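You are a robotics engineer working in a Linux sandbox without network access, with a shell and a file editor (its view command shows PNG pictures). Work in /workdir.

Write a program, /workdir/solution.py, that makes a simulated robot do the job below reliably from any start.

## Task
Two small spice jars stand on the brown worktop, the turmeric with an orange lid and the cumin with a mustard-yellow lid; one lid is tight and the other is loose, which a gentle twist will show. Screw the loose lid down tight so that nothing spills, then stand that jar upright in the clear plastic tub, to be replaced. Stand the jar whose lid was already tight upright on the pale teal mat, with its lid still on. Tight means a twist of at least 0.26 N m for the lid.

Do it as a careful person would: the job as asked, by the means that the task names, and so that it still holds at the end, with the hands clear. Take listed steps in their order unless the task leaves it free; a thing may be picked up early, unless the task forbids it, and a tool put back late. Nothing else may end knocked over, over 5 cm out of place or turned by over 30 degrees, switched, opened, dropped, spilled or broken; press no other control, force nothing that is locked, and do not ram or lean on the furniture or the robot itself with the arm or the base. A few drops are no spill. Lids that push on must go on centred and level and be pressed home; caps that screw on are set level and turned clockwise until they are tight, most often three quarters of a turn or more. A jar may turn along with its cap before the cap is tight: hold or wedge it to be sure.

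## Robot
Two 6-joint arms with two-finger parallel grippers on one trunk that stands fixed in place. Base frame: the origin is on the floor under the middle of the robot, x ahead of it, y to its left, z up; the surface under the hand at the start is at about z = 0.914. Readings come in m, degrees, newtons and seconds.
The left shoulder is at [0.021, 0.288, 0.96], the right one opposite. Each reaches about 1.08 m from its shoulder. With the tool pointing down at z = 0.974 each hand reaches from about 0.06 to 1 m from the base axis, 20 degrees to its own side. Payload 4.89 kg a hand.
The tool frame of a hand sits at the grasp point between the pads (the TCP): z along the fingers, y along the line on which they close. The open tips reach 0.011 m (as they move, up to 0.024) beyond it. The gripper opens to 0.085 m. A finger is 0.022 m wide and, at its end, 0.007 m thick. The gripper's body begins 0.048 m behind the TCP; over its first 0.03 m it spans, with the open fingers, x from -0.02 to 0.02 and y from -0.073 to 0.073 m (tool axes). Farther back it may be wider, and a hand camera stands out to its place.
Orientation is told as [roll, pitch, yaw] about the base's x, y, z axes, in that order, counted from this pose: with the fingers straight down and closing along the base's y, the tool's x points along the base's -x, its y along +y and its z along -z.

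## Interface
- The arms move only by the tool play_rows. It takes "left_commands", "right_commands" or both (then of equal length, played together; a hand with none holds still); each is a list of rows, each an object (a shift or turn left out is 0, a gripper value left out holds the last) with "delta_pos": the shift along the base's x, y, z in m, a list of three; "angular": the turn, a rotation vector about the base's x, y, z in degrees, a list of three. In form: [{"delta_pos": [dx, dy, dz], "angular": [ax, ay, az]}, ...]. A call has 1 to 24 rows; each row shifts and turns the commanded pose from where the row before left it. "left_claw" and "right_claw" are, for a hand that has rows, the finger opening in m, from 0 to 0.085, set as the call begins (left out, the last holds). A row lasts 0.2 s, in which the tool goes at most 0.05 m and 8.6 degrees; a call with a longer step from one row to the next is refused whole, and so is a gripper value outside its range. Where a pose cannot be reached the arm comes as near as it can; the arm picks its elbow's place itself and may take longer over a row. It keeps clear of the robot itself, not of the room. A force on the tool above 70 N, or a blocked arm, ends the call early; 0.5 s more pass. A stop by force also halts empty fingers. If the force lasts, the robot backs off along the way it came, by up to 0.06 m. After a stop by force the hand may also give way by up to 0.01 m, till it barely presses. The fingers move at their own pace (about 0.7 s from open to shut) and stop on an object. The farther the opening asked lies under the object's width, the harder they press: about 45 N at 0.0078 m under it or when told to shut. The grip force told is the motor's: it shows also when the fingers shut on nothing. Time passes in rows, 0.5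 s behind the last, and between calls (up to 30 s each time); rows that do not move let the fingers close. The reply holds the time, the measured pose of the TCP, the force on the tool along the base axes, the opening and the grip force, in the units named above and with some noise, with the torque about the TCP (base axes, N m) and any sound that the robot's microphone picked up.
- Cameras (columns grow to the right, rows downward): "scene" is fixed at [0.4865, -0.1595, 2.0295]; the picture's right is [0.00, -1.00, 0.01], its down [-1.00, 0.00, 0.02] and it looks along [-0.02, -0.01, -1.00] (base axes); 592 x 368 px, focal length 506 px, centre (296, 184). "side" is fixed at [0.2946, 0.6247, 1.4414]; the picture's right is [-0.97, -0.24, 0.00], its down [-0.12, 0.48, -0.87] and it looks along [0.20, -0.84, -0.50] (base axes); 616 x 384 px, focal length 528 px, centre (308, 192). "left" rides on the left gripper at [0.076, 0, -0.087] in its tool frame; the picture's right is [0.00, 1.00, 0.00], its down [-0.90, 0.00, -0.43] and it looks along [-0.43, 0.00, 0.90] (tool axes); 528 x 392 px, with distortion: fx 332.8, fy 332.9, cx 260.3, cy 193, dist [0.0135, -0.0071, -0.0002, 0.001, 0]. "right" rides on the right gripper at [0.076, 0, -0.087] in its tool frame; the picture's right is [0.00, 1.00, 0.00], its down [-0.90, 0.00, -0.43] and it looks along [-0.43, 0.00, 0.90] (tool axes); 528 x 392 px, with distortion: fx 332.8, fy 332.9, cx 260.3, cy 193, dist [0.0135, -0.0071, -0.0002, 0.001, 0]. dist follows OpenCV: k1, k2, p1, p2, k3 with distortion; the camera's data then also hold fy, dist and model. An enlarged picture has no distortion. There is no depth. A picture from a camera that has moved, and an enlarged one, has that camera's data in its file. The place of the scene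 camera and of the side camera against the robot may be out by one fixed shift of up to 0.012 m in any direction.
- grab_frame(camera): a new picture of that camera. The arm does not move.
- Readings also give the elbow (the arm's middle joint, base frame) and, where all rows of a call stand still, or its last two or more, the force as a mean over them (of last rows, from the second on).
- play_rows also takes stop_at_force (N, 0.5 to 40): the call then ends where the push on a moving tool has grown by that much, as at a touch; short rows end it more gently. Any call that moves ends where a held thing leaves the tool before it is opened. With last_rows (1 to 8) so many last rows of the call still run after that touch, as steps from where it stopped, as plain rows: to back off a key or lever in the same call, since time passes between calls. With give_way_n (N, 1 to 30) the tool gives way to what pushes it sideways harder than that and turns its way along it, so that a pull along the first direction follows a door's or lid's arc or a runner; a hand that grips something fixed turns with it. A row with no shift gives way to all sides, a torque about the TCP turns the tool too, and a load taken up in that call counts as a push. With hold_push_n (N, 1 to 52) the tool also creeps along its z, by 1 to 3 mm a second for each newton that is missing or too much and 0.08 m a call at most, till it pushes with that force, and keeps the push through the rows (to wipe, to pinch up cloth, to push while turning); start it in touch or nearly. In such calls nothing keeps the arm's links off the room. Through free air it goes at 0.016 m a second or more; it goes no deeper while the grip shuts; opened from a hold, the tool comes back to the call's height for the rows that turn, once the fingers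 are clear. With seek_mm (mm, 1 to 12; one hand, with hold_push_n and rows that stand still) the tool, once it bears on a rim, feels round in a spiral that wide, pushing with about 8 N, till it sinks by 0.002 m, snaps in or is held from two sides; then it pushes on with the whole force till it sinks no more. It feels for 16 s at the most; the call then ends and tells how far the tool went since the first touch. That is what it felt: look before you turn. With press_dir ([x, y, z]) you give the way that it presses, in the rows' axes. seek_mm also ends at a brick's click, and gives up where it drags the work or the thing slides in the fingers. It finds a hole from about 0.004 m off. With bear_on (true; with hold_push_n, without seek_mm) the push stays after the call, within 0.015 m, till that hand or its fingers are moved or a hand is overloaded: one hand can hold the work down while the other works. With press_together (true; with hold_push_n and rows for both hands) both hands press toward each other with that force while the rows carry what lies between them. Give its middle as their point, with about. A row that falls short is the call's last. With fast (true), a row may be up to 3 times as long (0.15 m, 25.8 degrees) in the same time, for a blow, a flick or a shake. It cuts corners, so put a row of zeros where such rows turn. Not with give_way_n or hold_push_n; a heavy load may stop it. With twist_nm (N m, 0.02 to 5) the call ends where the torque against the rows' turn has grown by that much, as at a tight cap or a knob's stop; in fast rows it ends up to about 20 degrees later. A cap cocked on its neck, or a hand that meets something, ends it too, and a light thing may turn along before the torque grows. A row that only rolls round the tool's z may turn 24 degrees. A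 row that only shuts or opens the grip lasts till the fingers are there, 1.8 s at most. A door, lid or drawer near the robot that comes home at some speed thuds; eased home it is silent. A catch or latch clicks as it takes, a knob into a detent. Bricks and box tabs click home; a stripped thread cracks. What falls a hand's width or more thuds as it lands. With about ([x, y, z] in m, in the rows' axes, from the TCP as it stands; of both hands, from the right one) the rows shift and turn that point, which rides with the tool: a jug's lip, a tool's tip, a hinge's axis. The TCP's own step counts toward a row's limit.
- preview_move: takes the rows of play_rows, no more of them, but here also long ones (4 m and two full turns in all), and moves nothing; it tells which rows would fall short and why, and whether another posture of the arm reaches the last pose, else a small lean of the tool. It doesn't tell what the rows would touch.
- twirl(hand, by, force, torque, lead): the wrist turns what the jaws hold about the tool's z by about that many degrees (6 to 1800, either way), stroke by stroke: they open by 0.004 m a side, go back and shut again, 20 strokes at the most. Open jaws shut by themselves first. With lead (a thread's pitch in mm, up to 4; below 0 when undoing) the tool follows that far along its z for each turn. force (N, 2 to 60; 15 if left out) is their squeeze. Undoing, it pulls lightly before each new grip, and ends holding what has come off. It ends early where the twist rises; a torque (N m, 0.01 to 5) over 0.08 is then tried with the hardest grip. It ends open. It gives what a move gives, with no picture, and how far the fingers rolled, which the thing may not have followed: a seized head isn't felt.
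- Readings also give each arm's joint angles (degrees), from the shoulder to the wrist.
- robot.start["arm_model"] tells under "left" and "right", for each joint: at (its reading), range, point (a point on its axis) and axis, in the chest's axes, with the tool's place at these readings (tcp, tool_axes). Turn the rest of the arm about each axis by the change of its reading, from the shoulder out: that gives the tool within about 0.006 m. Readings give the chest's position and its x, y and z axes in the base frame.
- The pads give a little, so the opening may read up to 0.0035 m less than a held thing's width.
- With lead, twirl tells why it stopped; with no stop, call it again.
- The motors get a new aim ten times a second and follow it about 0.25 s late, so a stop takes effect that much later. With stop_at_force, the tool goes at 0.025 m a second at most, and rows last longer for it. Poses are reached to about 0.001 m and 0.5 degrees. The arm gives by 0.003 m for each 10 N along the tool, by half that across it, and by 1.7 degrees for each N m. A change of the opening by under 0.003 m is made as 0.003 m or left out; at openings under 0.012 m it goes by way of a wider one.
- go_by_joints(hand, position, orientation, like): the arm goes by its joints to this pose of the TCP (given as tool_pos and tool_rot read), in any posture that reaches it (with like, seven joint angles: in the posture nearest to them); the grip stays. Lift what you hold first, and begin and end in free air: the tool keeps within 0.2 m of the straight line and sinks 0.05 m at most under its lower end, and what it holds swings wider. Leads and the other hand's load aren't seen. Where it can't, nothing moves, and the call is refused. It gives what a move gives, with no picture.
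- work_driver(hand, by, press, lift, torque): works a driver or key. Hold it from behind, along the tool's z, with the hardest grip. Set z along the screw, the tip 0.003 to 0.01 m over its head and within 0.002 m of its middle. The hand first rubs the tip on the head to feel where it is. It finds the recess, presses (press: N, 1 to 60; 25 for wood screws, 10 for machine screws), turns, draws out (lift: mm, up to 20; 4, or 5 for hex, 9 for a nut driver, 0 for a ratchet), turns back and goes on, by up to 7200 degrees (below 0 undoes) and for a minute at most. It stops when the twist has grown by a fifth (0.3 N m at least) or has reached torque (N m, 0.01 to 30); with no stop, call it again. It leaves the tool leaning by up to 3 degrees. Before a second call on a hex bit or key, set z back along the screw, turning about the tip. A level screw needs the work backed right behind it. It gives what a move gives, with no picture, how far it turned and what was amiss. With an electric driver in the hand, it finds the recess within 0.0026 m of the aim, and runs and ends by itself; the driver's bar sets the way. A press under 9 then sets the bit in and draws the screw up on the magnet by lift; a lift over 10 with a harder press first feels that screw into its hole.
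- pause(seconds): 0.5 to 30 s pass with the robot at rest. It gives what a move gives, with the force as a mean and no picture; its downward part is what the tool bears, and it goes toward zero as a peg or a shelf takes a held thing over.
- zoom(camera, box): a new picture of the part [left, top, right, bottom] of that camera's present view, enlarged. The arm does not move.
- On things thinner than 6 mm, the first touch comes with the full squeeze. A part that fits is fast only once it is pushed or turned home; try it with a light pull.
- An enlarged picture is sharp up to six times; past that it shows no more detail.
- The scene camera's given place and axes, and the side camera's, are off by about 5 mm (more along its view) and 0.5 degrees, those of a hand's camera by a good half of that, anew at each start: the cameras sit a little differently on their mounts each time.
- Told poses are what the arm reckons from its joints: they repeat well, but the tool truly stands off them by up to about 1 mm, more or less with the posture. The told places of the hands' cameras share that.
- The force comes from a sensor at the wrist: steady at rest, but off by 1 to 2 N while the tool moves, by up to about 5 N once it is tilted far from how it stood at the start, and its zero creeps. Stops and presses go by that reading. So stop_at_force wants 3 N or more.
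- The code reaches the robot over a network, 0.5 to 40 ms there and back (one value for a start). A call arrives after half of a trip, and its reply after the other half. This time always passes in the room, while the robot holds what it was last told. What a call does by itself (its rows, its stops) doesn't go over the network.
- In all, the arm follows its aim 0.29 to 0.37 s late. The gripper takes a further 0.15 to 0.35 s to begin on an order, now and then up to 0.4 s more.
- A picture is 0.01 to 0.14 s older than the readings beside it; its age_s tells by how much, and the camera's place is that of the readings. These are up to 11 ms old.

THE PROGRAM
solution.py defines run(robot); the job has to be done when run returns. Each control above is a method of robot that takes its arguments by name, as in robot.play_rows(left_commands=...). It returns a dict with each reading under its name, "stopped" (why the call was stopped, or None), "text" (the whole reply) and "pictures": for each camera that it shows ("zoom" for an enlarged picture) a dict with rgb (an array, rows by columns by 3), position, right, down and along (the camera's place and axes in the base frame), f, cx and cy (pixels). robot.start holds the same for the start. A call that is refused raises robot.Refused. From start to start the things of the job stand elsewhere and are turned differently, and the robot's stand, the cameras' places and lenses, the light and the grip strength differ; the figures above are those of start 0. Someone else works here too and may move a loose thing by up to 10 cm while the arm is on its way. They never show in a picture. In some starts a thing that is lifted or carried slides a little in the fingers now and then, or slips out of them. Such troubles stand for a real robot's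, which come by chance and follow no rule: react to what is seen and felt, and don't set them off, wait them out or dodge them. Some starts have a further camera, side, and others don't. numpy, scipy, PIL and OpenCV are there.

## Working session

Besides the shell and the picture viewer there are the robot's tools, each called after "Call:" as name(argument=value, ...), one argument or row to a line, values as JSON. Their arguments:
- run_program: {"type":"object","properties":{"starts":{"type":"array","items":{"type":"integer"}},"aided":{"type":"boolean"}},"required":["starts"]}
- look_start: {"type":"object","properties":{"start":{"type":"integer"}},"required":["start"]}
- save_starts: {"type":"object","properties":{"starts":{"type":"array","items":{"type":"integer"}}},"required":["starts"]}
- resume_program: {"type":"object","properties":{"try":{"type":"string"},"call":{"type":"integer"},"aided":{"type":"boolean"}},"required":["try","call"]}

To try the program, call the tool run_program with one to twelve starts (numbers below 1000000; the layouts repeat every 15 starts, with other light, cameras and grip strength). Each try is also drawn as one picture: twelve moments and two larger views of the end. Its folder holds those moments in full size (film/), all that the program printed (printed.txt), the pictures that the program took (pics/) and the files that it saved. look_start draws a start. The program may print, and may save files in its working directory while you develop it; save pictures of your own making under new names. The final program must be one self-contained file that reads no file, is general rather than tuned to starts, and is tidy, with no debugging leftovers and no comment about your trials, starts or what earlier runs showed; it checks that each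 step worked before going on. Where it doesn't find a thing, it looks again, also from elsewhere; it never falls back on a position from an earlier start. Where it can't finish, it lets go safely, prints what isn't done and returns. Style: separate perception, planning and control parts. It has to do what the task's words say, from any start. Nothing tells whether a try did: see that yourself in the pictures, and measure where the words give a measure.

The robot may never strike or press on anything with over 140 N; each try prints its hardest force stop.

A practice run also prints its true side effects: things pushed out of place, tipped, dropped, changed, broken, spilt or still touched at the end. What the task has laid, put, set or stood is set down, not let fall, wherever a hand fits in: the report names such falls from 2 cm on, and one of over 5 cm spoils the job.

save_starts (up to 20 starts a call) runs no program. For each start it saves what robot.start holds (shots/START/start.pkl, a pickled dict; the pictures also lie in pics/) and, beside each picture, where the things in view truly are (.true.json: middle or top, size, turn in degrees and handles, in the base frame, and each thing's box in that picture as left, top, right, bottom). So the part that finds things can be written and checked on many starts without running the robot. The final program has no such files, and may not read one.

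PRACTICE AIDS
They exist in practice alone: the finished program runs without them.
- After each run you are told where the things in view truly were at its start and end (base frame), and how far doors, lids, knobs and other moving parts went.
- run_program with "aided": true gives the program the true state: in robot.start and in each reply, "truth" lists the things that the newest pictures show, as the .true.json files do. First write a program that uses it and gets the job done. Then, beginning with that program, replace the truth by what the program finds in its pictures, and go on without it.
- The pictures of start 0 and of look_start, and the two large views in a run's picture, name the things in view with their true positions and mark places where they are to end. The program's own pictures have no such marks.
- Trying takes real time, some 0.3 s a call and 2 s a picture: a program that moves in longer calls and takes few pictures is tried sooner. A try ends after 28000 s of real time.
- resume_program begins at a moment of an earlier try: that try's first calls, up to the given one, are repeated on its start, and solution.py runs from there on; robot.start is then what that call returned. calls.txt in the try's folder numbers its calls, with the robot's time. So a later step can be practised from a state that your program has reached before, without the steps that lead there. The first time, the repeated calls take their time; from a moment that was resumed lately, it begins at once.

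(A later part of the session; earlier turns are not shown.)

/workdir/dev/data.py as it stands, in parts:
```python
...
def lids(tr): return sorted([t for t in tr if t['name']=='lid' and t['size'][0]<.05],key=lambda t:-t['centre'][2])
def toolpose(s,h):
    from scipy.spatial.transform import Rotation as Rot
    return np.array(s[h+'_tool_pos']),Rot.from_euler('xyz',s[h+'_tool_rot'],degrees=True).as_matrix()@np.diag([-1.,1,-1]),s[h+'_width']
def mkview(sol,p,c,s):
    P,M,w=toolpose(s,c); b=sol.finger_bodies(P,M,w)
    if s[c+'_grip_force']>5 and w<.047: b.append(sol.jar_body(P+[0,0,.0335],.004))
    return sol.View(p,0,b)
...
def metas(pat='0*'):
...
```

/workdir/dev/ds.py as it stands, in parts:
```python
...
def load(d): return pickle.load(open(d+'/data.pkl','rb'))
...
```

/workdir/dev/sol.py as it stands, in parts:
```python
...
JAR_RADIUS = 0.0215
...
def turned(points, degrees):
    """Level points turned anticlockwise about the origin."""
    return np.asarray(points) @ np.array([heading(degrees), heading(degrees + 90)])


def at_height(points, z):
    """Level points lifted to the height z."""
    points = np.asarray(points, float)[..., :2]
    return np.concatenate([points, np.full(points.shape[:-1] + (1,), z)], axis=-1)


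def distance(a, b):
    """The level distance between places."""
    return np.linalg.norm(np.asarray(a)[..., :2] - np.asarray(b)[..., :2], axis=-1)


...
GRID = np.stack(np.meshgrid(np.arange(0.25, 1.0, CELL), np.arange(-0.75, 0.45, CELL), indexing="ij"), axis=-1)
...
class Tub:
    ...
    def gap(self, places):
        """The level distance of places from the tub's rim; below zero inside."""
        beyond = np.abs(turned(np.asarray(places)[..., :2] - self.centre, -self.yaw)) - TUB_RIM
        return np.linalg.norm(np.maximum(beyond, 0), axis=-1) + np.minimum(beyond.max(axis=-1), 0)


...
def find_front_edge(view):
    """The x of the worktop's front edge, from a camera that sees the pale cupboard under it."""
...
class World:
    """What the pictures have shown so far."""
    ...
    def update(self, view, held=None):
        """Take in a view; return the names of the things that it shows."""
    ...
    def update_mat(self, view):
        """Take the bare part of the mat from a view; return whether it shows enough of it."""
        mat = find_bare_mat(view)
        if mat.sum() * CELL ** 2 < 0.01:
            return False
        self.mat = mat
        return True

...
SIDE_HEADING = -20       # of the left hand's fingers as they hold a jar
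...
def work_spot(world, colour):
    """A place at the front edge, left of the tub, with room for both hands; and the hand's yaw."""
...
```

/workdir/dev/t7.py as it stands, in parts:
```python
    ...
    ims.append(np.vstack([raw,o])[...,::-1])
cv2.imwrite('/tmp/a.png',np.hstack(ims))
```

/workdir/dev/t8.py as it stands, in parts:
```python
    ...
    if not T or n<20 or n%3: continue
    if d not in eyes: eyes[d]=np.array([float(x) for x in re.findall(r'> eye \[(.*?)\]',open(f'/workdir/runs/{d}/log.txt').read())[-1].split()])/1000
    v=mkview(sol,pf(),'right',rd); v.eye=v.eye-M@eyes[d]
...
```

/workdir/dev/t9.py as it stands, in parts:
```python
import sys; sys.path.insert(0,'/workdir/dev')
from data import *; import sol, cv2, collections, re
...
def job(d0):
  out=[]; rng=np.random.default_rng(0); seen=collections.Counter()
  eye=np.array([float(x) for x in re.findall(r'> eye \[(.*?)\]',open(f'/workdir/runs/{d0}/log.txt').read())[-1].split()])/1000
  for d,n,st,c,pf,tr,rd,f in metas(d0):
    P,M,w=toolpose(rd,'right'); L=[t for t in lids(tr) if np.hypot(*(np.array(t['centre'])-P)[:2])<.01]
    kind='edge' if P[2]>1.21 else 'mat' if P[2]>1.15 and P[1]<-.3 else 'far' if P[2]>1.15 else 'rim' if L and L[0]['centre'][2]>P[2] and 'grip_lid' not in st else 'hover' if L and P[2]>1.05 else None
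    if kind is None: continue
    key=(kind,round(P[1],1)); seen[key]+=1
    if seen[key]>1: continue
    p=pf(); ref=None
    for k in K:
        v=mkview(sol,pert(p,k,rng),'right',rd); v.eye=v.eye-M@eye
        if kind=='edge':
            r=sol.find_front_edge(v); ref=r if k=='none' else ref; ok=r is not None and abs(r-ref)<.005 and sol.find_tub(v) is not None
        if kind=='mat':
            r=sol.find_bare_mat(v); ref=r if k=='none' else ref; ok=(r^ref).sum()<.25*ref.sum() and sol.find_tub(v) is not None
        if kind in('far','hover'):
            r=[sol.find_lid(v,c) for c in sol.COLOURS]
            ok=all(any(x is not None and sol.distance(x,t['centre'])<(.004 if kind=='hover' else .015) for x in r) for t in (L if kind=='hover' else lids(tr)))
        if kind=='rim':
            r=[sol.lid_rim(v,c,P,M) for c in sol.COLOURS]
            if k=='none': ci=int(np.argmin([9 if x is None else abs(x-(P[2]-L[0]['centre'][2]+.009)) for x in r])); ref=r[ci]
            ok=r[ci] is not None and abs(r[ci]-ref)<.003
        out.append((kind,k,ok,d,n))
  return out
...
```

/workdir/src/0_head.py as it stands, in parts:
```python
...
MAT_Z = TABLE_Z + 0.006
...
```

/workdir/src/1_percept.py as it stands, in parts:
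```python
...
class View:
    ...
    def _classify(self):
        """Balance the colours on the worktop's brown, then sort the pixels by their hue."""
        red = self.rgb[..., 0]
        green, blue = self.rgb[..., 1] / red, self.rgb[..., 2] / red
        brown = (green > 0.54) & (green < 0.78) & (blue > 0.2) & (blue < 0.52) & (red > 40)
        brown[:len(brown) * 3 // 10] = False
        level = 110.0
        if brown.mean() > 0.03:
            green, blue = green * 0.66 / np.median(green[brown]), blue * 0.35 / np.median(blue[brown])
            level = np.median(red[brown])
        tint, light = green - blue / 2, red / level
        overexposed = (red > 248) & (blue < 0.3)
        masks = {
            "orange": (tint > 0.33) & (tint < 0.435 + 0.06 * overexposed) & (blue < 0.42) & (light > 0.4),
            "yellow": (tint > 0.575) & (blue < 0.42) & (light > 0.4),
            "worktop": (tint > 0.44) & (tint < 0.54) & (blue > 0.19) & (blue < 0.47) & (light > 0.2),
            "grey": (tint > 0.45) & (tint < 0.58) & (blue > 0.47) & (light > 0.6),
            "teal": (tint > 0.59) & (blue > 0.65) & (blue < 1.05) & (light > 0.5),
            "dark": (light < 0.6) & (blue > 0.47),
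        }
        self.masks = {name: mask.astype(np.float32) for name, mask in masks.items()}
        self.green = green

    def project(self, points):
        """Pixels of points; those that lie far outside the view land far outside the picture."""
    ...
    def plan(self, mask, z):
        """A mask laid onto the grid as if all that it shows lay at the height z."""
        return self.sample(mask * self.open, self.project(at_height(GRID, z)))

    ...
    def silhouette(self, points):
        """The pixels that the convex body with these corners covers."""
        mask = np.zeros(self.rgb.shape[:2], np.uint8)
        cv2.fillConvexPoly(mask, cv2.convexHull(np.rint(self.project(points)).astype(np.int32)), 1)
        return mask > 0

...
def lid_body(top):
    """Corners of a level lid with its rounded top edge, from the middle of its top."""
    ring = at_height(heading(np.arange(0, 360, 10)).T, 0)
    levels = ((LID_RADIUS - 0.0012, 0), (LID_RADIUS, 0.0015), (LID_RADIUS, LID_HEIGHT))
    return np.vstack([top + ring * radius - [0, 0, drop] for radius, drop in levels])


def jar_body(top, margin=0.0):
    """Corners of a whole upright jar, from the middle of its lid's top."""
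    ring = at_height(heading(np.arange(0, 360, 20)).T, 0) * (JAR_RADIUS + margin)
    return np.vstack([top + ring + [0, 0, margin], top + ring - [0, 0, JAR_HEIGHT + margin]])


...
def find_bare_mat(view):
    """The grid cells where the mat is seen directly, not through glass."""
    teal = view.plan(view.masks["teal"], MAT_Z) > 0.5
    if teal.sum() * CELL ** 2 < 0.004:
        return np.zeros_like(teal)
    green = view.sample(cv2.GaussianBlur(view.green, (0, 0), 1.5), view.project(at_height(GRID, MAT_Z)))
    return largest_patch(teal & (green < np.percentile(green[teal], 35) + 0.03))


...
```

```bash
cd /workdir; cat > dev/t10.py <<'E'
import sys; sys.path.insert(0,'/workdir/dev')
from data import *; import sol, cv2, collections, re
im=np.full((3,500,520,3),255,np.uint8); rng=np.random.default_rng(0)
def norm(v):
    red=v.rgb[...,0]; g=v.green; b=v.rgb[...,2]/red; g0=v.rgb[...,1]/red
    br=(g0>.54)&(g0<.78)&(b>.2)&(b<.52)&(red>40); br[:117]=False
    b=b*.35/np.median(b[br]); return g-b/2,b
eyes={};seen=collections.Counter(); pts=[[],[],[]]
for d,n,st,c,pf,tr,rd,f in metas('01[0-2]*'):
    P,M,w=toolpose(rd,'right')
    if not('pick/look' in st or (1.05<P[2]<1.06 and w>.06)): continue
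    L=[t for t in lids(tr) if np.hypot(*(np.array(t['centre'])-P)[:2])<.006]
    if not L: continue
    key=(d,'pick' in st,round(P[1],1)); seen[key]+=1
    if seen[key]>1: continue
    if d not in eyes: eyes[d]=np.array([float(x) for x in re.findall(r'> eye \[(.*?)\]',open(f'/workdir/runs/{d}/log.txt').read())[-1].split()])/1000
    p0=pf()
    for j,fn in enumerate((lambda a:a,lambda a:255*(a/255)**.87,lambda a:a*1.3)):
        p={**p0,'rgb':np.clip(fn(p0['rgb'].astype(float)),0,255).astype(np.uint8)}
        v=mkview(sol,p,'right',rd); v.eye=v.eye-M@eyes[d]; t,b=norm(v)
        top=np.array(L[0]['centre'])+[0,0,.009]; k=np.ones((19,19),np.uint8)
        lid=cv2.erode(v.silhouette(sol.lid_body(top)).astype(np.uint8),k)>0; jar=v.silhouette(sol.jar_body(top))
        body=(cv2.erode(jar.astype(np.uint8),k)>0)&~(cv2.dilate(v.silhouette(sol.lid_body(top)).astype(np.uint8),k)>0)
        orange=np.median(t[lid])<.52
        G=sol.GRID[(sol.distance(sol.GRID,top)<.07)&(sol.GRID[...,0]>top[0]-.03)]; px=v.project(sol.at_height(G,.914)).astype(int); px=px[(px>0).all(1)&(px<[527,391]).all(1)]
        tab=np.zeros_like(lid); tab[px[:,1],px[:,0]]=1; tab&=~(cv2.dilate(jar.astype(np.uint8),k)>0)&(v.open>0)&(v.masks['dark']==0)
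        for m,col in((tab,(40,70,110)),(body,(0,170,0) if orange else (200,100,200)),(lid,(0,60,255) if orange else (0,200,230))):
            i=np.flatnonzero(m); i=rng.choice(i,min(len(i),120)) if len(i) else i
            pts[j]+=[(x,y,col) for x,y in zip(b.ravel()[i],t.ravel()[i])]
for j in range(3):
    for q in rng.permutation(len(pts[j])):
        x,y,col=pts[j][q]; X,Y=int(x*800),int((.85-y)*900)
        if 0<=X<520 and 0<=Y<500: im[j,Y,X]=col
    for y in(.35,.4,.45,.5,.55,.6,.7,.8): cv2.putText(im[j],'-%.2f'%y,(470,int((.85-y)*900)+4),0,.4,(0,0,0))
    for x in(.1,.2,.3,.4,.5): cv2.putText(im[j],'|%.1f'%x,(int(x*800),495),0,.4,(0,0,0))
    cv2.line(im[j],(0,int((.85-.435)*900)),(336,int((.85-.435)*900)),(255,0,0)); cv2.line(im[j],(0,int((.85-.575)*900)),(336,int((.85-.575)*900)),(255,0,0))
cv2.imwrite('/tmp/a.png',np.hstack(im))
E
python dev/t10.py
```

```text
(no output)
```

View /tmp/a.png

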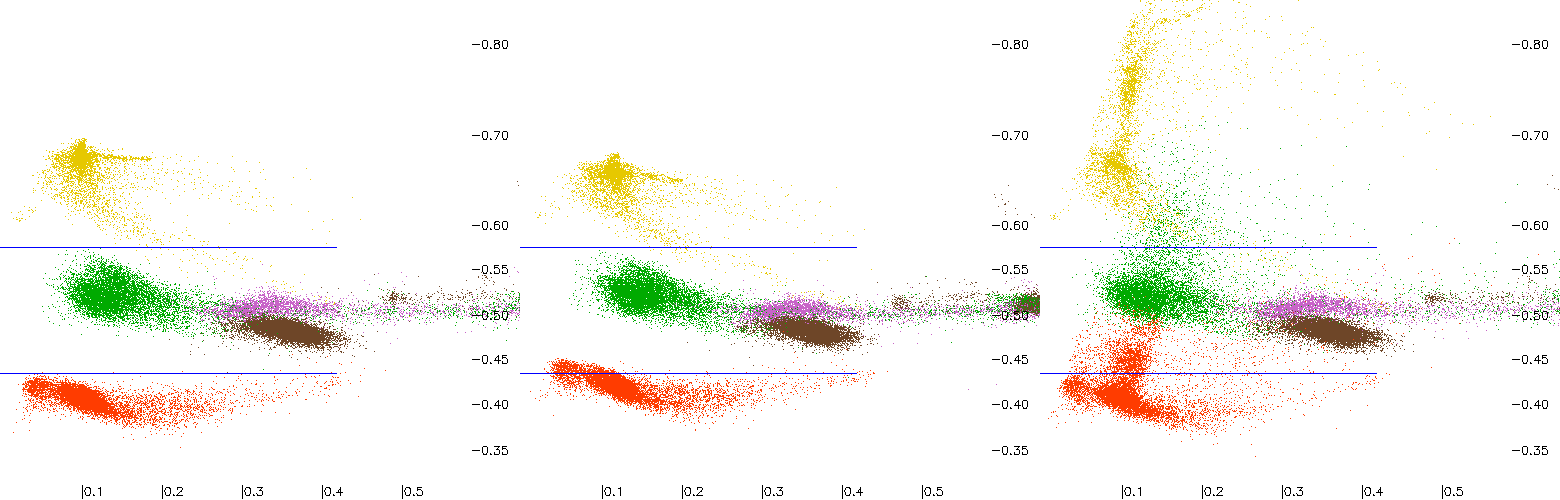

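```bash
cd /workdir; python - <<'E'
def sub(p,a,b):
    s=open(p).read(); assert s.count(a)==1,(p,a,s.count(a)); open(p,'w').write(s.replace(a,b))
H,P,L,C='src/0_head.py','src/1_percept.py','src/2_plan.py','src/3_control.py'
sub(P,"(tint < 0.435 + 0.06 * overexposed)","(tint < 0.472 - 0.11 * blue + 0.045 * overexposed)")
sub(P,'''    teal = view.plan(view.masks["teal"], MAT_Z) > 0.5''','''    teal = cv2.blur(view.plan(view.masks["teal"], MAT_Z), (3, 3)) > 0.5''')
sub(P,"cv2.GaussianBlur(view.green, (0, 0), 1.5)","cv2.GaussianBlur(view.green, (0, 0), 2.5)")
E
sh dev/build.sh; time python dev/t9.py '01[0-2]*'; python - <<'E'
import pickle
print([r[3:] for r in pickle.load(open('/tmp/t9.pkl','rb')) if r[1]=='none' and not r[2]])
E
```

```text
edge 23 {'none': 0, 'dark': 0, 'bright': 0, 'warm': 0, 'cool': 0, 'green': 0, 'pink': 0, 'blur': 0, 'grain': 0, 'gam+': 0, 'gam-': 0}
mat 23 {'none': 0, 'dark': 0, 'bright': 0, 'warm': 0, 'cool': 0, 'green': 0, 'pink': 0, 'blur': 0, 'grain': 0, 'gam+': 0, 'gam-': 0}
far 25 {'none': 2, 'dark': 2, 'bright': 3, 'warm': 2, 'cool': 2, 'green': 2, 'pink': 2, 'blur': 2, 'grain': 2, 'gam+': 2, 'gam-': 2}
hover 102 {'none': 0, 'dark': 0, 'bright': 1, 'warm': 0, 'cool': 0, 'green': 0, 'pink': 0, 'blur': 0, 'grain': 0, 'gam+': 0, 'gam-': 0}
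rim 126 {'none': 0, 'dark': 0, 'bright': 0, 'warm': 0, 'cool': 0, 'green': 0, 'pink': 0, 'blur': 0, 'grain': 0, 'gam+': 0, 'gam-': 0}
[('010_start7', 7), ('010_start7', 11)]
real	5m27.145s
user	10m27.024s
sys	0m0.690s
```

```bash
cd /workdir; cat > dev/t11.py <<'E'
import sys; sys.path.insert(0,'/workdir/dev')
from data import *; import sol, cv2, re
from sol import *
d0='011_start30'; eye=np.array([-1.2,3,-6.7])/1000; W=None
for d,n,st,c,pf,tr,rd,f in metas(d0):
    if not 16<n<32: continue
    P,M,w=toolpose(rd,'right'); v=mkview(sol,pf(),'right',rd); v.eye=v.eye-M@eye
    if W is None: W=World(find_front_edge(v))
    W.update(v)
    if P[1]<-.3: W.update_mat(v)
pickle.dump(W,open('/tmp/W.pkl','wb'))
print('edge',W.edge,W.tub)
# left hand footprint (along, across)
foot=np.array([(a,s*b) for a,b in((.016,.042),(0,.044),(-.015,.05),(-.03,.062),(-.048,.068),(-.063,.068),(-.078,.066)) for s in(1,-1)])
R=[]
for x in np.arange(.44,.56,.01):
  row=[]
  for y in np.arange(-.12,.125,.015):
    W.lids={'yellow':np.array([x,y,1.017])}
    s,_=work_spot(W,'orange')
    pts=np.vstack([s+turned(foot+[-b,0],SIDE_HEADING) for b in(0,.02,.04,.06,.08)])
    cj=distance(pts,W.lids['yellow']).min()-JAR_RADIUS; ct=W.tub.gap(pts).min()
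    row.append('%3d/%2d'%(min(cj*1000,99),min(ct*1000,99))+('!' if distance(s,W.lids['yellow'])<.078 else ' '))
  print('%.2f'%x,''.join(row))
E
python dev/t11.py
```

```text
edge 0.40600000000000014 Tub(centre=array([ 0.48784544, -0.25087845]), yaw=np.float64(0.013928689646988346), agreement=np.float64(0.9555555555555556))
0.44  44/99  45/99  46/99  47/99  44/99  41/99  34/99  -9/42   0/42   9/46  23/46  38/46  51/46  65/46  80/46  94/46  99/46 
0.45  43/99  44/99  45/99  46/99  43/99  44/99  33/99  -5/42   6/42  14/46  27/46  41/46  55/46  69/46  83/46  97/46  99/46 
0.46  44/99  45/99  46/99  47/99  44/99  41/99  34/99   0/42  12/42  21/46  32/46  45/46  58/46  72/46  86/46  99/46  99/46 
0.47  46/99  47/99  44/99  45/99  42/99  43/99  36/99   9/42  18/42  27/46  38/46  50/46  63/46  76/46  90/46  99/46  99/46 
0.48  46/99  47/99  48/99  48/99  46/99  43/99  40/99  18/42  25/42  33/46  45/46  56/46  68/46  81/46  94/46  99/46  99/46 
0.49  51/99  48/99  49/99  50/99  51/99  48/99  46/99  26/42  33/42  40/46  51/46  63/46  74/46  86/46  99/46  99/46  99/46 
0.50  50/99  51/99  52/99  53/99  50/99  48/99  49/99  31/42  42/42  48/46  58/46  69/46  81/46  92/46  99/46  99/46  99/46 
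0.51  55/99  56/99  54/99  54/99  55/99  53/99  54/99  36/42  45/46  56/46  65/46  75/46  87/46  99/46  99/46  99/46  99/46 
0.52  59/99  59/99  60/99  58/99  59/99  59/99  58/99  42/42  50/46  63/46  73/46  82/46  93/46  99/46  99/46  99/46  99/46 
0.53  64/98  64/99  63/99  64/99  64/99  64/99  63/99  46/46  56/46  68/46  81/46  90/46  99/46  99/46  99/46  99/46  99/46 
0.54  70/86  69/98  69/99  70/99  70/99  69/99  46/46  53/46  63/46  74/46  87/46  98/46  99/46  99/46  99/46  99/46  99/46 
0.55  77/66  77/82  77/98  77/99  77/99  50/46  55/46  62/46  71/46  81/46  92/46  99/46  99/46  99/46  99/46  99/46  99/46 
0.56  78/46  70/46  64/46  60/46  59/46  60/46  64/46  70/46  78/46  88/46  99/46  99/46  99/46  99/46  99/46  99/46  99/46 
```

```bash
cd /workdir; ls; wc -l src/*; cat src/0_head.py src/1_percept.py
```

```text
dev
pics
runs
shots
solution.py
src
src_v1
start0
   79 src/0_head.py
  345 src/1_percept.py
  153 src/2_plan.py
  477 src/3_control.py
 1054 total
"""Tighten the loose spice jar and stand it in the tub; stand the other jar on the mat.

The right hand looks, carries and twists.  The left hand holds a jar from the side, at the
worktop's front edge, while its lid is tried and tightened.  Lengths are in metres, angles in
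degrees, places in the base frame.
"""
import heapq
from dataclasses import dataclass

import cv2
import numpy as np
from scipy import ndimage
from scipy.optimize import least_squares
from scipy.spatial.transform import Rotation

# Sizes of the things.
TABLE_Z = 0.914
TABLE_THICKNESS = 0.035
MAT_Z = TABLE_Z + 0.006
JAR_RADIUS = 0.0215
JAR_HEIGHT = 0.1045
LID_RADIUS = 0.0195
LID_HEIGHT = 0.018
THREAD_PITCH = 0.003
TUB_RIM = np.array([0.045, 0.065])
TUB_FOOT = np.array([0.040, 0.060])
TUB_HEIGHT = 0.05
TUB_FLOOR_Z = TABLE_Z + 0.004
COLOURS = ("orange", "yellow")


class Unfinished(Exception):
    """A step of the job cannot be done."""


def other_colour(colour):
    return COLOURS[1 - COLOURS.index(colour)]


def heading(degrees):
    """The level unit vector that points this many degrees left of straight ahead."""
    return np.array([np.cos(np.radians(degrees)), np.sin(np.radians(degrees))])


def turned(points, degrees):
    """Level points turned anticlockwise about the origin."""
    return np.asarray(points) @ np.array([heading(degrees), heading(degrees + 90)])


def at_height(points, z):
    """Level points lifted to the height z."""
    points = np.asarray(points, float)[..., :2]
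    return np.concatenate([points, np.full(points.shape[:-1] + (1,), z)], axis=-1)


def distance(a, b):
    """The level distance between places."""
    return np.linalg.norm(np.asarray(a)[..., :2] - np.asarray(b)[..., :2], axis=-1)


# The grid on which the worktop is mapped and routes are planned.
CELL = 0.004
GRID = np.stack(np.meshgrid(np.arange(0.25, 1.0, CELL), np.arange(-0.75, 0.45, CELL), indexing="ij"), axis=-1)


def cell_of(place):
    index = np.rint((np.asarray(place)[:2] - GRID[0, 0]) / CELL).astype(int)
    return tuple(np.clip(index, 0, np.array(GRID.shape[:2]) - 1))


def clearance_from(cells):
    """For each cell of the grid, its distance from the nearest of these cells."""
    return ndimage.distance_transform_edt(~cells) * CELL if cells.any() else np.full(cells.shape, np.inf)


def best_cell(score):
    return np.unravel_index(np.argmax(score), score.shape)


# ======================================================================================
# Perception
# ======================================================================================

class View:
    """A picture with its camera's geometry and a mask for each kind of surface in it."""

    def __init__(self, picture, eye_error=0.0, in_the_way=()):
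        self.eye = np.asarray(picture["position"], float) - eye_error
        self.axes = np.array([picture[key] for key in ("right", "down", "along")], float)
        self.focal = np.array([picture["f"], picture.get("fy", picture["f"])])
        self.centre = np.array([picture["cx"], picture["cy"]])
        self.lens = np.asarray(picture.get("dist", np.zeros(5)), float)
        self.rgb = cv2.GaussianBlur(np.asarray(picture["rgb"], np.float32)[..., :3], (0, 0), 1.0) + 1
        self._classify()
        self.open = np.ones(self.rgb.shape[:2], np.float32)
        for body in in_the_way:
            self.open[self.silhouette(body)] = 0

    def _classify(self):
        """Balance the colours on the worktop's brown, then sort the pixels by their hue."""
        red = self.rgb[..., 0]
        green, blue = self.rgb[..., 1] / red, self.rgb[..., 2] / red
        brown = (green > 0.54) & (green < 0.78) & (blue > 0.2) & (blue < 0.52) & (red > 40)
        brown[:len(brown) * 3 // 10] = False
        level = 110.0
        if brown.mean() > 0.03:
            green, blue = green * 0.66 / np.median(green[brown]), blue * 0.35 / np.median(blue[brown])
            level = np.median(red[brown])
        tint, light = green - blue / 2, red / level
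        overexposed = (red > 248) & (blue < 0.3)
        masks = {
            "orange": (tint > 0.33) & (tint < 0.472 - 0.11 * blue + 0.045 * overexposed) & (blue < 0.42) & (light > 0.4),
            "yellow": (tint > 0.575) & (blue < 0.42) & (light > 0.4),
            "worktop": (tint > 0.44) & (tint < 0.54) & (blue > 0.19) & (blue < 0.47) & (light > 0.2),
            "grey": (tint > 0.45) & (tint < 0.58) & (blue > 0.47) & (light > 0.6),
            "teal": (tint > 0.59) & (blue > 0.65) & (blue < 1.05) & (light > 0.5),
            "dark": (light < 0.6) & (blue > 0.47),
        }
        self.masks = {name: mask.astype(np.float32) for name, mask in masks.items()}
        self.green = green

    def project(self, points):
        """Pixels of points; those that lie far outside the view land far outside the picture."""
        local = (np.asarray(points, float) - self.eye) @ self.axes.T
        flat = np.clip(local[..., :2] / np.maximum(local[..., 2:], 1e-4), -1.5, 1.5)
        x, y = flat[..., 0], flat[..., 1]
        k1, k2, p1, p2, k3 = self.lens
        r2 = x * x + y * y
        radial = 1 + r2 * (k1 + r2 * (k2 + r2 * k3))
        bent = np.stack([x * radial + 2 * p1 * x * y + p2 * (r2 + 2 * x * x),
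                         y * radial + 2 * p2 * x * y + p1 * (r2 + 2 * y * y)], axis=-1)
        return self.centre + self.focal * bent

    @staticmethod
    def sample(image, pixels):
        """The image's values at a two-dimensional array of pixels; zero outside it."""
        return cv2.remap(image, pixels.astype(np.float32), None, cv2.INTER_LINEAR)

    def plan(self, mask, z):
        """A mask laid onto the grid as if all that it shows lay at the height z."""
        return self.sample(mask * self.open, self.project(at_height(GRID, z)))

    def shows(self, points):
        """The share of these points that lie in the picture with nothing of the hand before them."""
        return float(self.sample(self.open, self.project(points)[None]).mean())

    def silhouette(self, points):
        """The pixels that the convex body with these corners covers."""
        mask = np.zeros(self.rgb.shape[:2], np.uint8)
        cv2.fillConvexPoly(mask, cv2.convexHull(np.rint(self.project(points)).astype(np.int32)), 1)
        return mask > 0

    def share(self, kind, points):
        """How much of a convex body's silhouette shows this kind of surface, the hand aside."""
        region = self.silhouette(points) & (self.open > self.masks["dark"])
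        return float(self.masks[kind][region].mean()) if region.sum() > 20 else 0.0


def outline_edges(view, corners, kind, reach):
    """Search across a convex body's outline for the edge of this kind of surface.

    Returns the outline's samples as weights on the corners, their outward normals, the edge
    pixels, whether each was found, and whether each sample can be seen at all.
    """
    pixels = view.project(corners)
    first = cv2.convexHull(pixels.astype(np.float32), returnPoints=False).ravel()
    second = np.roll(first, -1)
    sides = pixels[second] - pixels[first]
    lengths = np.linalg.norm(sides, axis=1) + 1e-9
    along = (np.arange(90) + 0.5) / 90 * lengths.sum()
    side = np.searchsorted(np.cumsum(lengths), along)
    part = 1 - (np.cumsum(lengths)[side] - along) / lengths[side]
    weights = np.zeros((len(along), len(corners)))
    weights[np.arange(len(along)), first[side]] = 1 - part
    weights[np.arange(len(along)), second[side]] += part
    points = weights @ pixels
    normals = sides[side][:, ::-1] * [1, -1] / lengths[side, None]
    normals *= np.sign(np.sum(normals * (points - pixels.mean(axis=0)), axis=1))[:, None]

    steps = np.arange(-reach - 4, reach + 4.25, 0.5)
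    probes = points[:, None] + normals[:, None] * steps[None, :, None]
    inside = ndimage.uniform_filter1d(view.sample(view.masks[kind], probes), 5, axis=1)
    visible = ndimage.minimum_filter1d(view.sample(view.open * (1 - view.masks["dark"]), probes), 13, axis=1)
    contrast = np.linalg.norm(np.gradient(view.sample(view.rgb, probes), axis=1), axis=2)
    gate = np.clip(inside[:, :-12] - inside[:, 12:], 0, 1) * visible[:, 6:-6]
    strength = gate * contrast[:, 6:-6]
    rows, peak = np.arange(len(along)), np.argmax(strength, axis=1)
    near = strength * (np.abs(np.arange(strength.shape[1]) - peak[:, None]) <= 3)
    offsets = near @ steps[6:-6] / (near.sum(axis=1) + 1e-9)
    edges = points + normals * offsets[:, None]
    return weights, normals, edges, gate[rows, peak] > 0.5, visible[:, len(steps) // 2] > 0.5


def fit_outline(view, body, guess, kind, reaches, stiffness):
    """Move the convex body(parameters) until its outline lies on the surface's edges.

    Returns the parameters and the share of the visible outline that then lies on an edge.
    """
    guess = np.array(guess, float)
    fitted, agreement = guess, 0.0
    for reach in reaches:
        weights, normals, edges, found, visible = outline_edges(view, body(fitted), kind, reach)
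        if found.sum() < 12:
            return fitted, 0.0

        def misses(parameters):
            return np.sum((weights @ view.project(body(parameters)) - edges) * normals, axis=1)[found]

        fitted = least_squares(lambda p: np.append(misses(p), stiffness * (p - guess)), fitted,
                               loss="cauchy", f_scale=max(0.6, reach / 6), x_scale="jac", max_nfev=25).x
        agreement = np.sum(np.abs(misses(fitted)) < 1 + reach / 4) / max(visible.sum(), 0.6 * len(visible))
    return fitted, agreement


def lid_body(top):
    """Corners of a level lid with its rounded top edge, from the middle of its top."""
    ring = at_height(heading(np.arange(0, 360, 10)).T, 0)
    levels = ((LID_RADIUS - 0.0012, 0), (LID_RADIUS, 0.0015), (LID_RADIUS, LID_HEIGHT))
    return np.vstack([top + ring * radius - [0, 0, drop] for radius, drop in levels])


def jar_body(top, margin=0.0):
    """Corners of a whole upright jar, from the middle of its lid's top."""
    ring = at_height(heading(np.arange(0, 360, 20)).T, 0) * (JAR_RADIUS + margin)
    return np.vstack([top + ring + [0, 0, margin], top + ring - [0, 0, JAR_HEIGHT + margin]])


def finger_bodies(position, axes, width):
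    """Corners of a hand's two fingers, with a margin."""
    tip = 0.028 - 0.17 * width
    outline = ((0.013, -0.001, tip), (0.013, 0.011, tip), (0.018, -0.001, -0.04), (0.018, 0.045, -0.04))
    return [position + np.array([(front * x, side * (width / 2 + y), z) for x, y, z in outline for front in (1, -1)]) @ axes.T
            for side in (1, -1)]


def lid_rim(view, colour, position, axes):
    """How far beyond the tool point the lower rim of a lid between the fingers lies, or None."""
    depths = np.arange(-0.03, 0.04, 0.0005)
    lines = np.array([at_height(np.tile(LID_RADIUS * heading(angle), (len(depths), 1)), 0) + np.outer(depths, [0, 0, 1])
                      for angle in (-20, -10, 0, 10, 20)])
    coloured = view.sample(view.masks[colour], view.project(position + lines @ axes.T)).mean(axis=0) > 0.5
    runs, count = ndimage.label(ndimage.binary_closing(coloured, iterations=2))
    sizes = np.bincount(runs, minlength=2)[1:]
    return depths[runs == 1 + np.argmax(sizes)].max() if count and sizes.max() >= 8 else None


def fit_lid(view, colour, guess):
    """The middle of the top of a level lid near the guess, or None."""
    scale = view.focal[0] / np.linalg.norm(guess - view.eye)
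    reaches = [max(3, round(scale * reach)) for reach in (0.008, 0.004, 0.002, 0.001)]
    top, agreement = fit_outline(view, lid_body, guess, colour, reaches, np.array([10, 10, 60]))
    return top if agreement > 0.6 and view.share(colour, lid_body(top)) > 0.7 else None


def find_lid(view, colour):
    """The middle of the lid's top, if the view shows the jar of this colour standing; else None."""
    height = TABLE_Z + JAR_HEIGHT
    plan = view.plan(view.masks[colour], height - LID_HEIGHT / 3)
    score = 1.4 * cv2.blur(plan, (7, 7)) - 1.2 * cv2.blur(plan, (19, 19))
    for _ in range(3):
        cell = best_cell(score)
        if score[cell] < 0.4:
            break
        top = fit_lid(view, colour, at_height(GRID[cell], height))
        if top is not None and abs(top[2] - height) < 0.018 + 0.04 * np.linalg.norm(top - view.eye):
            return top
        score[distance(GRID, GRID[cell]) < 2 * LID_RADIUS] = 0
    return None


@dataclass
class Tub:
    centre: np.ndarray
    yaw: float
    agreement: float = 0.0

    @property
    def pose(self):
        return np.array([*self.centre, self.yaw, 0.0])

    def gap(self, places):
        """The level distance of places from the tub's rim; below zero inside."""
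        beyond = np.abs(turned(np.asarray(places)[..., :2] - self.centre, -self.yaw)) - TUB_RIM
        return np.linalg.norm(np.maximum(beyond, 0), axis=-1) + np.minimum(beyond.max(axis=-1), 0)


def tub_body(pose):
    """Corners of the tub, with its rounded edges, from its x, y, yaw and seeming height over the worktop."""
    angles = np.concatenate([quarter + np.array([1, 30, 60, 89]) for quarter in (0, 90, 180, 270)])
    ring, rounding = heading(angles).T, 0.012
    return np.vstack([at_height(pose[:2] + turned(np.sign(ring) * (half - rounding) + ring * rounding, pose[2]), z + pose[3])
                      for half, z in ((TUB_RIM, TABLE_Z + TUB_HEIGHT), (TUB_FOOT, TABLE_Z))])


def fit_tub(view, guess):
    """The tub near the guess, or None."""
    scale = view.focal[0] / np.linalg.norm(at_height(guess.centre, TABLE_Z) - view.eye)
    reaches = [max(3, round(scale * reach)) for reach in (0.016, 0.008, 0.004, 0.002)]
    pose, agreement = fit_outline(view, tub_body, guess.pose, "grey", reaches, np.array([10, 10, 0.02, 200]))
    if agreement < 0.55 or abs(pose[3]) > 0.025 or view.share("grey", tub_body(pose)) < 0.45:
        return None
    return Tub(pose[:2], (pose[2] + 90) % 180 - 90, agreement)


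def find_tub(view):
    """The tub, as a grey patch of its size with worktop round it; or None."""
    height = TABLE_Z + TUB_HEIGHT * 0.7
    contrast = view.plan(view.masks["grey"] - view.masks["worktop"] - view.masks["teal"], height)
    offsets = np.stack(np.meshgrid(*[np.arange(-26, 27) * CELL] * 2, indexing="ij"), axis=-1)
    candidates = []
    for yaw in range(-90, 90, 15):
        gap = Tub(np.zeros(2), yaw).gap(offsets)
        inner, outer = (gap < -0.004).astype(np.float32), ((gap > 0.004) & (gap < 0.02)).astype(np.float32)
        score = cv2.filter2D(contrast, -1, inner / inner.sum() - outer / outer.sum())
        candidates.append((score.max(), Tub(GRID[best_cell(score)], yaw)))
    candidates.sort(key=lambda candidate: -candidate[0])
    tubs = [fit_tub(view, guess) for score, guess in candidates[:5] if score > 0.7]
    return max(filter(None, tubs), key=lambda tub: tub.agreement, default=None)


def largest_patch(mask):
    labels, count = ndimage.label(ndimage.binary_opening(mask, iterations=2))
    return labels == 1 + np.argmax(np.bincount(labels.ravel())[1:]) if count else np.zeros_like(mask)


def find_bare_mat(view):
    """The grid cells where the mat is seen directly, not through glass."""
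    teal = cv2.blur(view.plan(view.masks["teal"], MAT_Z), (3, 3)) > 0.5
    if teal.sum() * CELL ** 2 < 0.004:
        return np.zeros_like(teal)
    green = view.sample(cv2.GaussianBlur(view.green, (0, 0), 2.5), view.project(at_height(GRID, MAT_Z)))
    return largest_patch(teal & (green < np.percentile(green[teal], 35) + 0.03))


def find_front_edge(view):
    """The x of the worktop's front edge, from a camera that sees the pale cupboard under it."""
    worktop = view.plan(view.masks["worktop"], TABLE_Z - TABLE_THICKNESS) > 0.5
    pale = view.plan(view.masks["grey"], TABLE_Z - TABLE_THICKNESS)
    behind = ndimage.uniform_filter1d(worktop.astype(float), 11, axis=0, origin=-5)
    before = np.roll(ndimage.uniform_filter1d(pale, 3, axis=0, origin=1), 1, axis=0)
    votes = (behind * before).sum(axis=1) * CELL
    edge = GRID[np.argmax(votes), 0, 0]
    return edge if votes.max() > 0.2 and edge > view.eye[0] + 0.03 else None


def eye_offset(sightings):
    """A hand camera's offset in tool axes, from two (lid's top, tool axes) sightings of a jar on the worktop."""
    (first, first_axes), (second, second_axes) = sightings
    level = np.linalg.solve((first_axes - second_axes)[:2, :2], (first - second)[:2])
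    return np.append(level, TABLE_Z + JAR_HEIGHT - (first[2] + second[2]) / 2)


class World:
    """What the pictures have shown so far."""

    def __init__(self, edge):
        self.edge = edge
        self.lids = {}
        self.tub = None
        self.mat = np.zeros(GRID.shape[:2], bool)
        self.bare = np.zeros(GRID.shape[:2], bool)

    def update(self, view, held=None):
        """Take in a view; return the names of the things that it shows."""
        seen = set()
        for colour in COLOURS:
            lid = find_lid(view, colour) if colour != held else None
            if lid is not None and lid[0] > self.edge:
                seen.add(colour)
                whole_and_near = view.shows(lid_body(lid)) > 0.95 and np.linalg.norm(lid - view.eye) < 0.18
                if whole_and_near or colour not in self.lids or distance(lid, self.lids[colour]) > 0.015:
                    self.lids[colour] = lid

        if self.tub is None or view.shows(tub_body(self.tub.pose)) > 0.5:
            tub = (self.tub and fit_tub(view, self.tub)) or find_tub(view)
            if tub is not None and tub.centre[0] > self.edge:
                seen.add("tub")
                self.tub = tub

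        bare = view.masks["worktop"].copy()
        known = [jar_body(self.lids[colour], 0.005) for colour in seen & set(COLOURS)]
        for body in known + ([tub_body(self.tub.pose)] if "tub" in seen else []):
            bare[view.silhouette(body)] = 1
        self.bare |= view.plan(bare, TABLE_Z) > 0.5
        return seen

    def update_mat(self, view):
        """Take the bare part of the mat from a view; return whether it shows enough of it."""
        mat = find_bare_mat(view)
        if mat.sum() * CELL ** 2 < 0.01:
            return False
        self.mat = mat
        return True

    def clutter(self):
        """The cells behind the front edge that were never seen bare."""
        unknown = ~(self.bare | self.mat) & (GRID[..., 0] > self.edge)
        return ndimage.binary_opening(unknown, iterations=2, border_value=1)

    def other_lid(self, colour):
        return self.lids.get(other_colour(colour))

    def obstacles(self, colour):
        """Where the loose things stand that the jar of this colour has to get past."""
        other = self.other_lid(colour)
        return np.concatenate([self.tub.centre, np.zeros(2) if other is None else other[:2]])

    def in_tub(self, place):
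        return self.tub.gap(place) < -JAR_RADIUS

    def on_mat(self, place):
        return clearance_from(~self.mat)[cell_of(place)] > JAR_RADIUS + CELL

    def can_stand(self, place):
        """Whether a jar set down here would stand clear of the tub and of the mat's edge."""
        off_mat = clearance_from(self.mat)[cell_of(place)] > JAR_RADIUS + 2 * CELL
        return self.tub.gap(place) > JAR_RADIUS + 2 * CELL and (off_mat or self.on_mat(place))

    def surface_under(self, place):
        if self.tub.gap(place) < 0:
            return TUB_FLOOR_Z
        return MAT_Z if self.mat[cell_of(place)] else TABLE_Z
```

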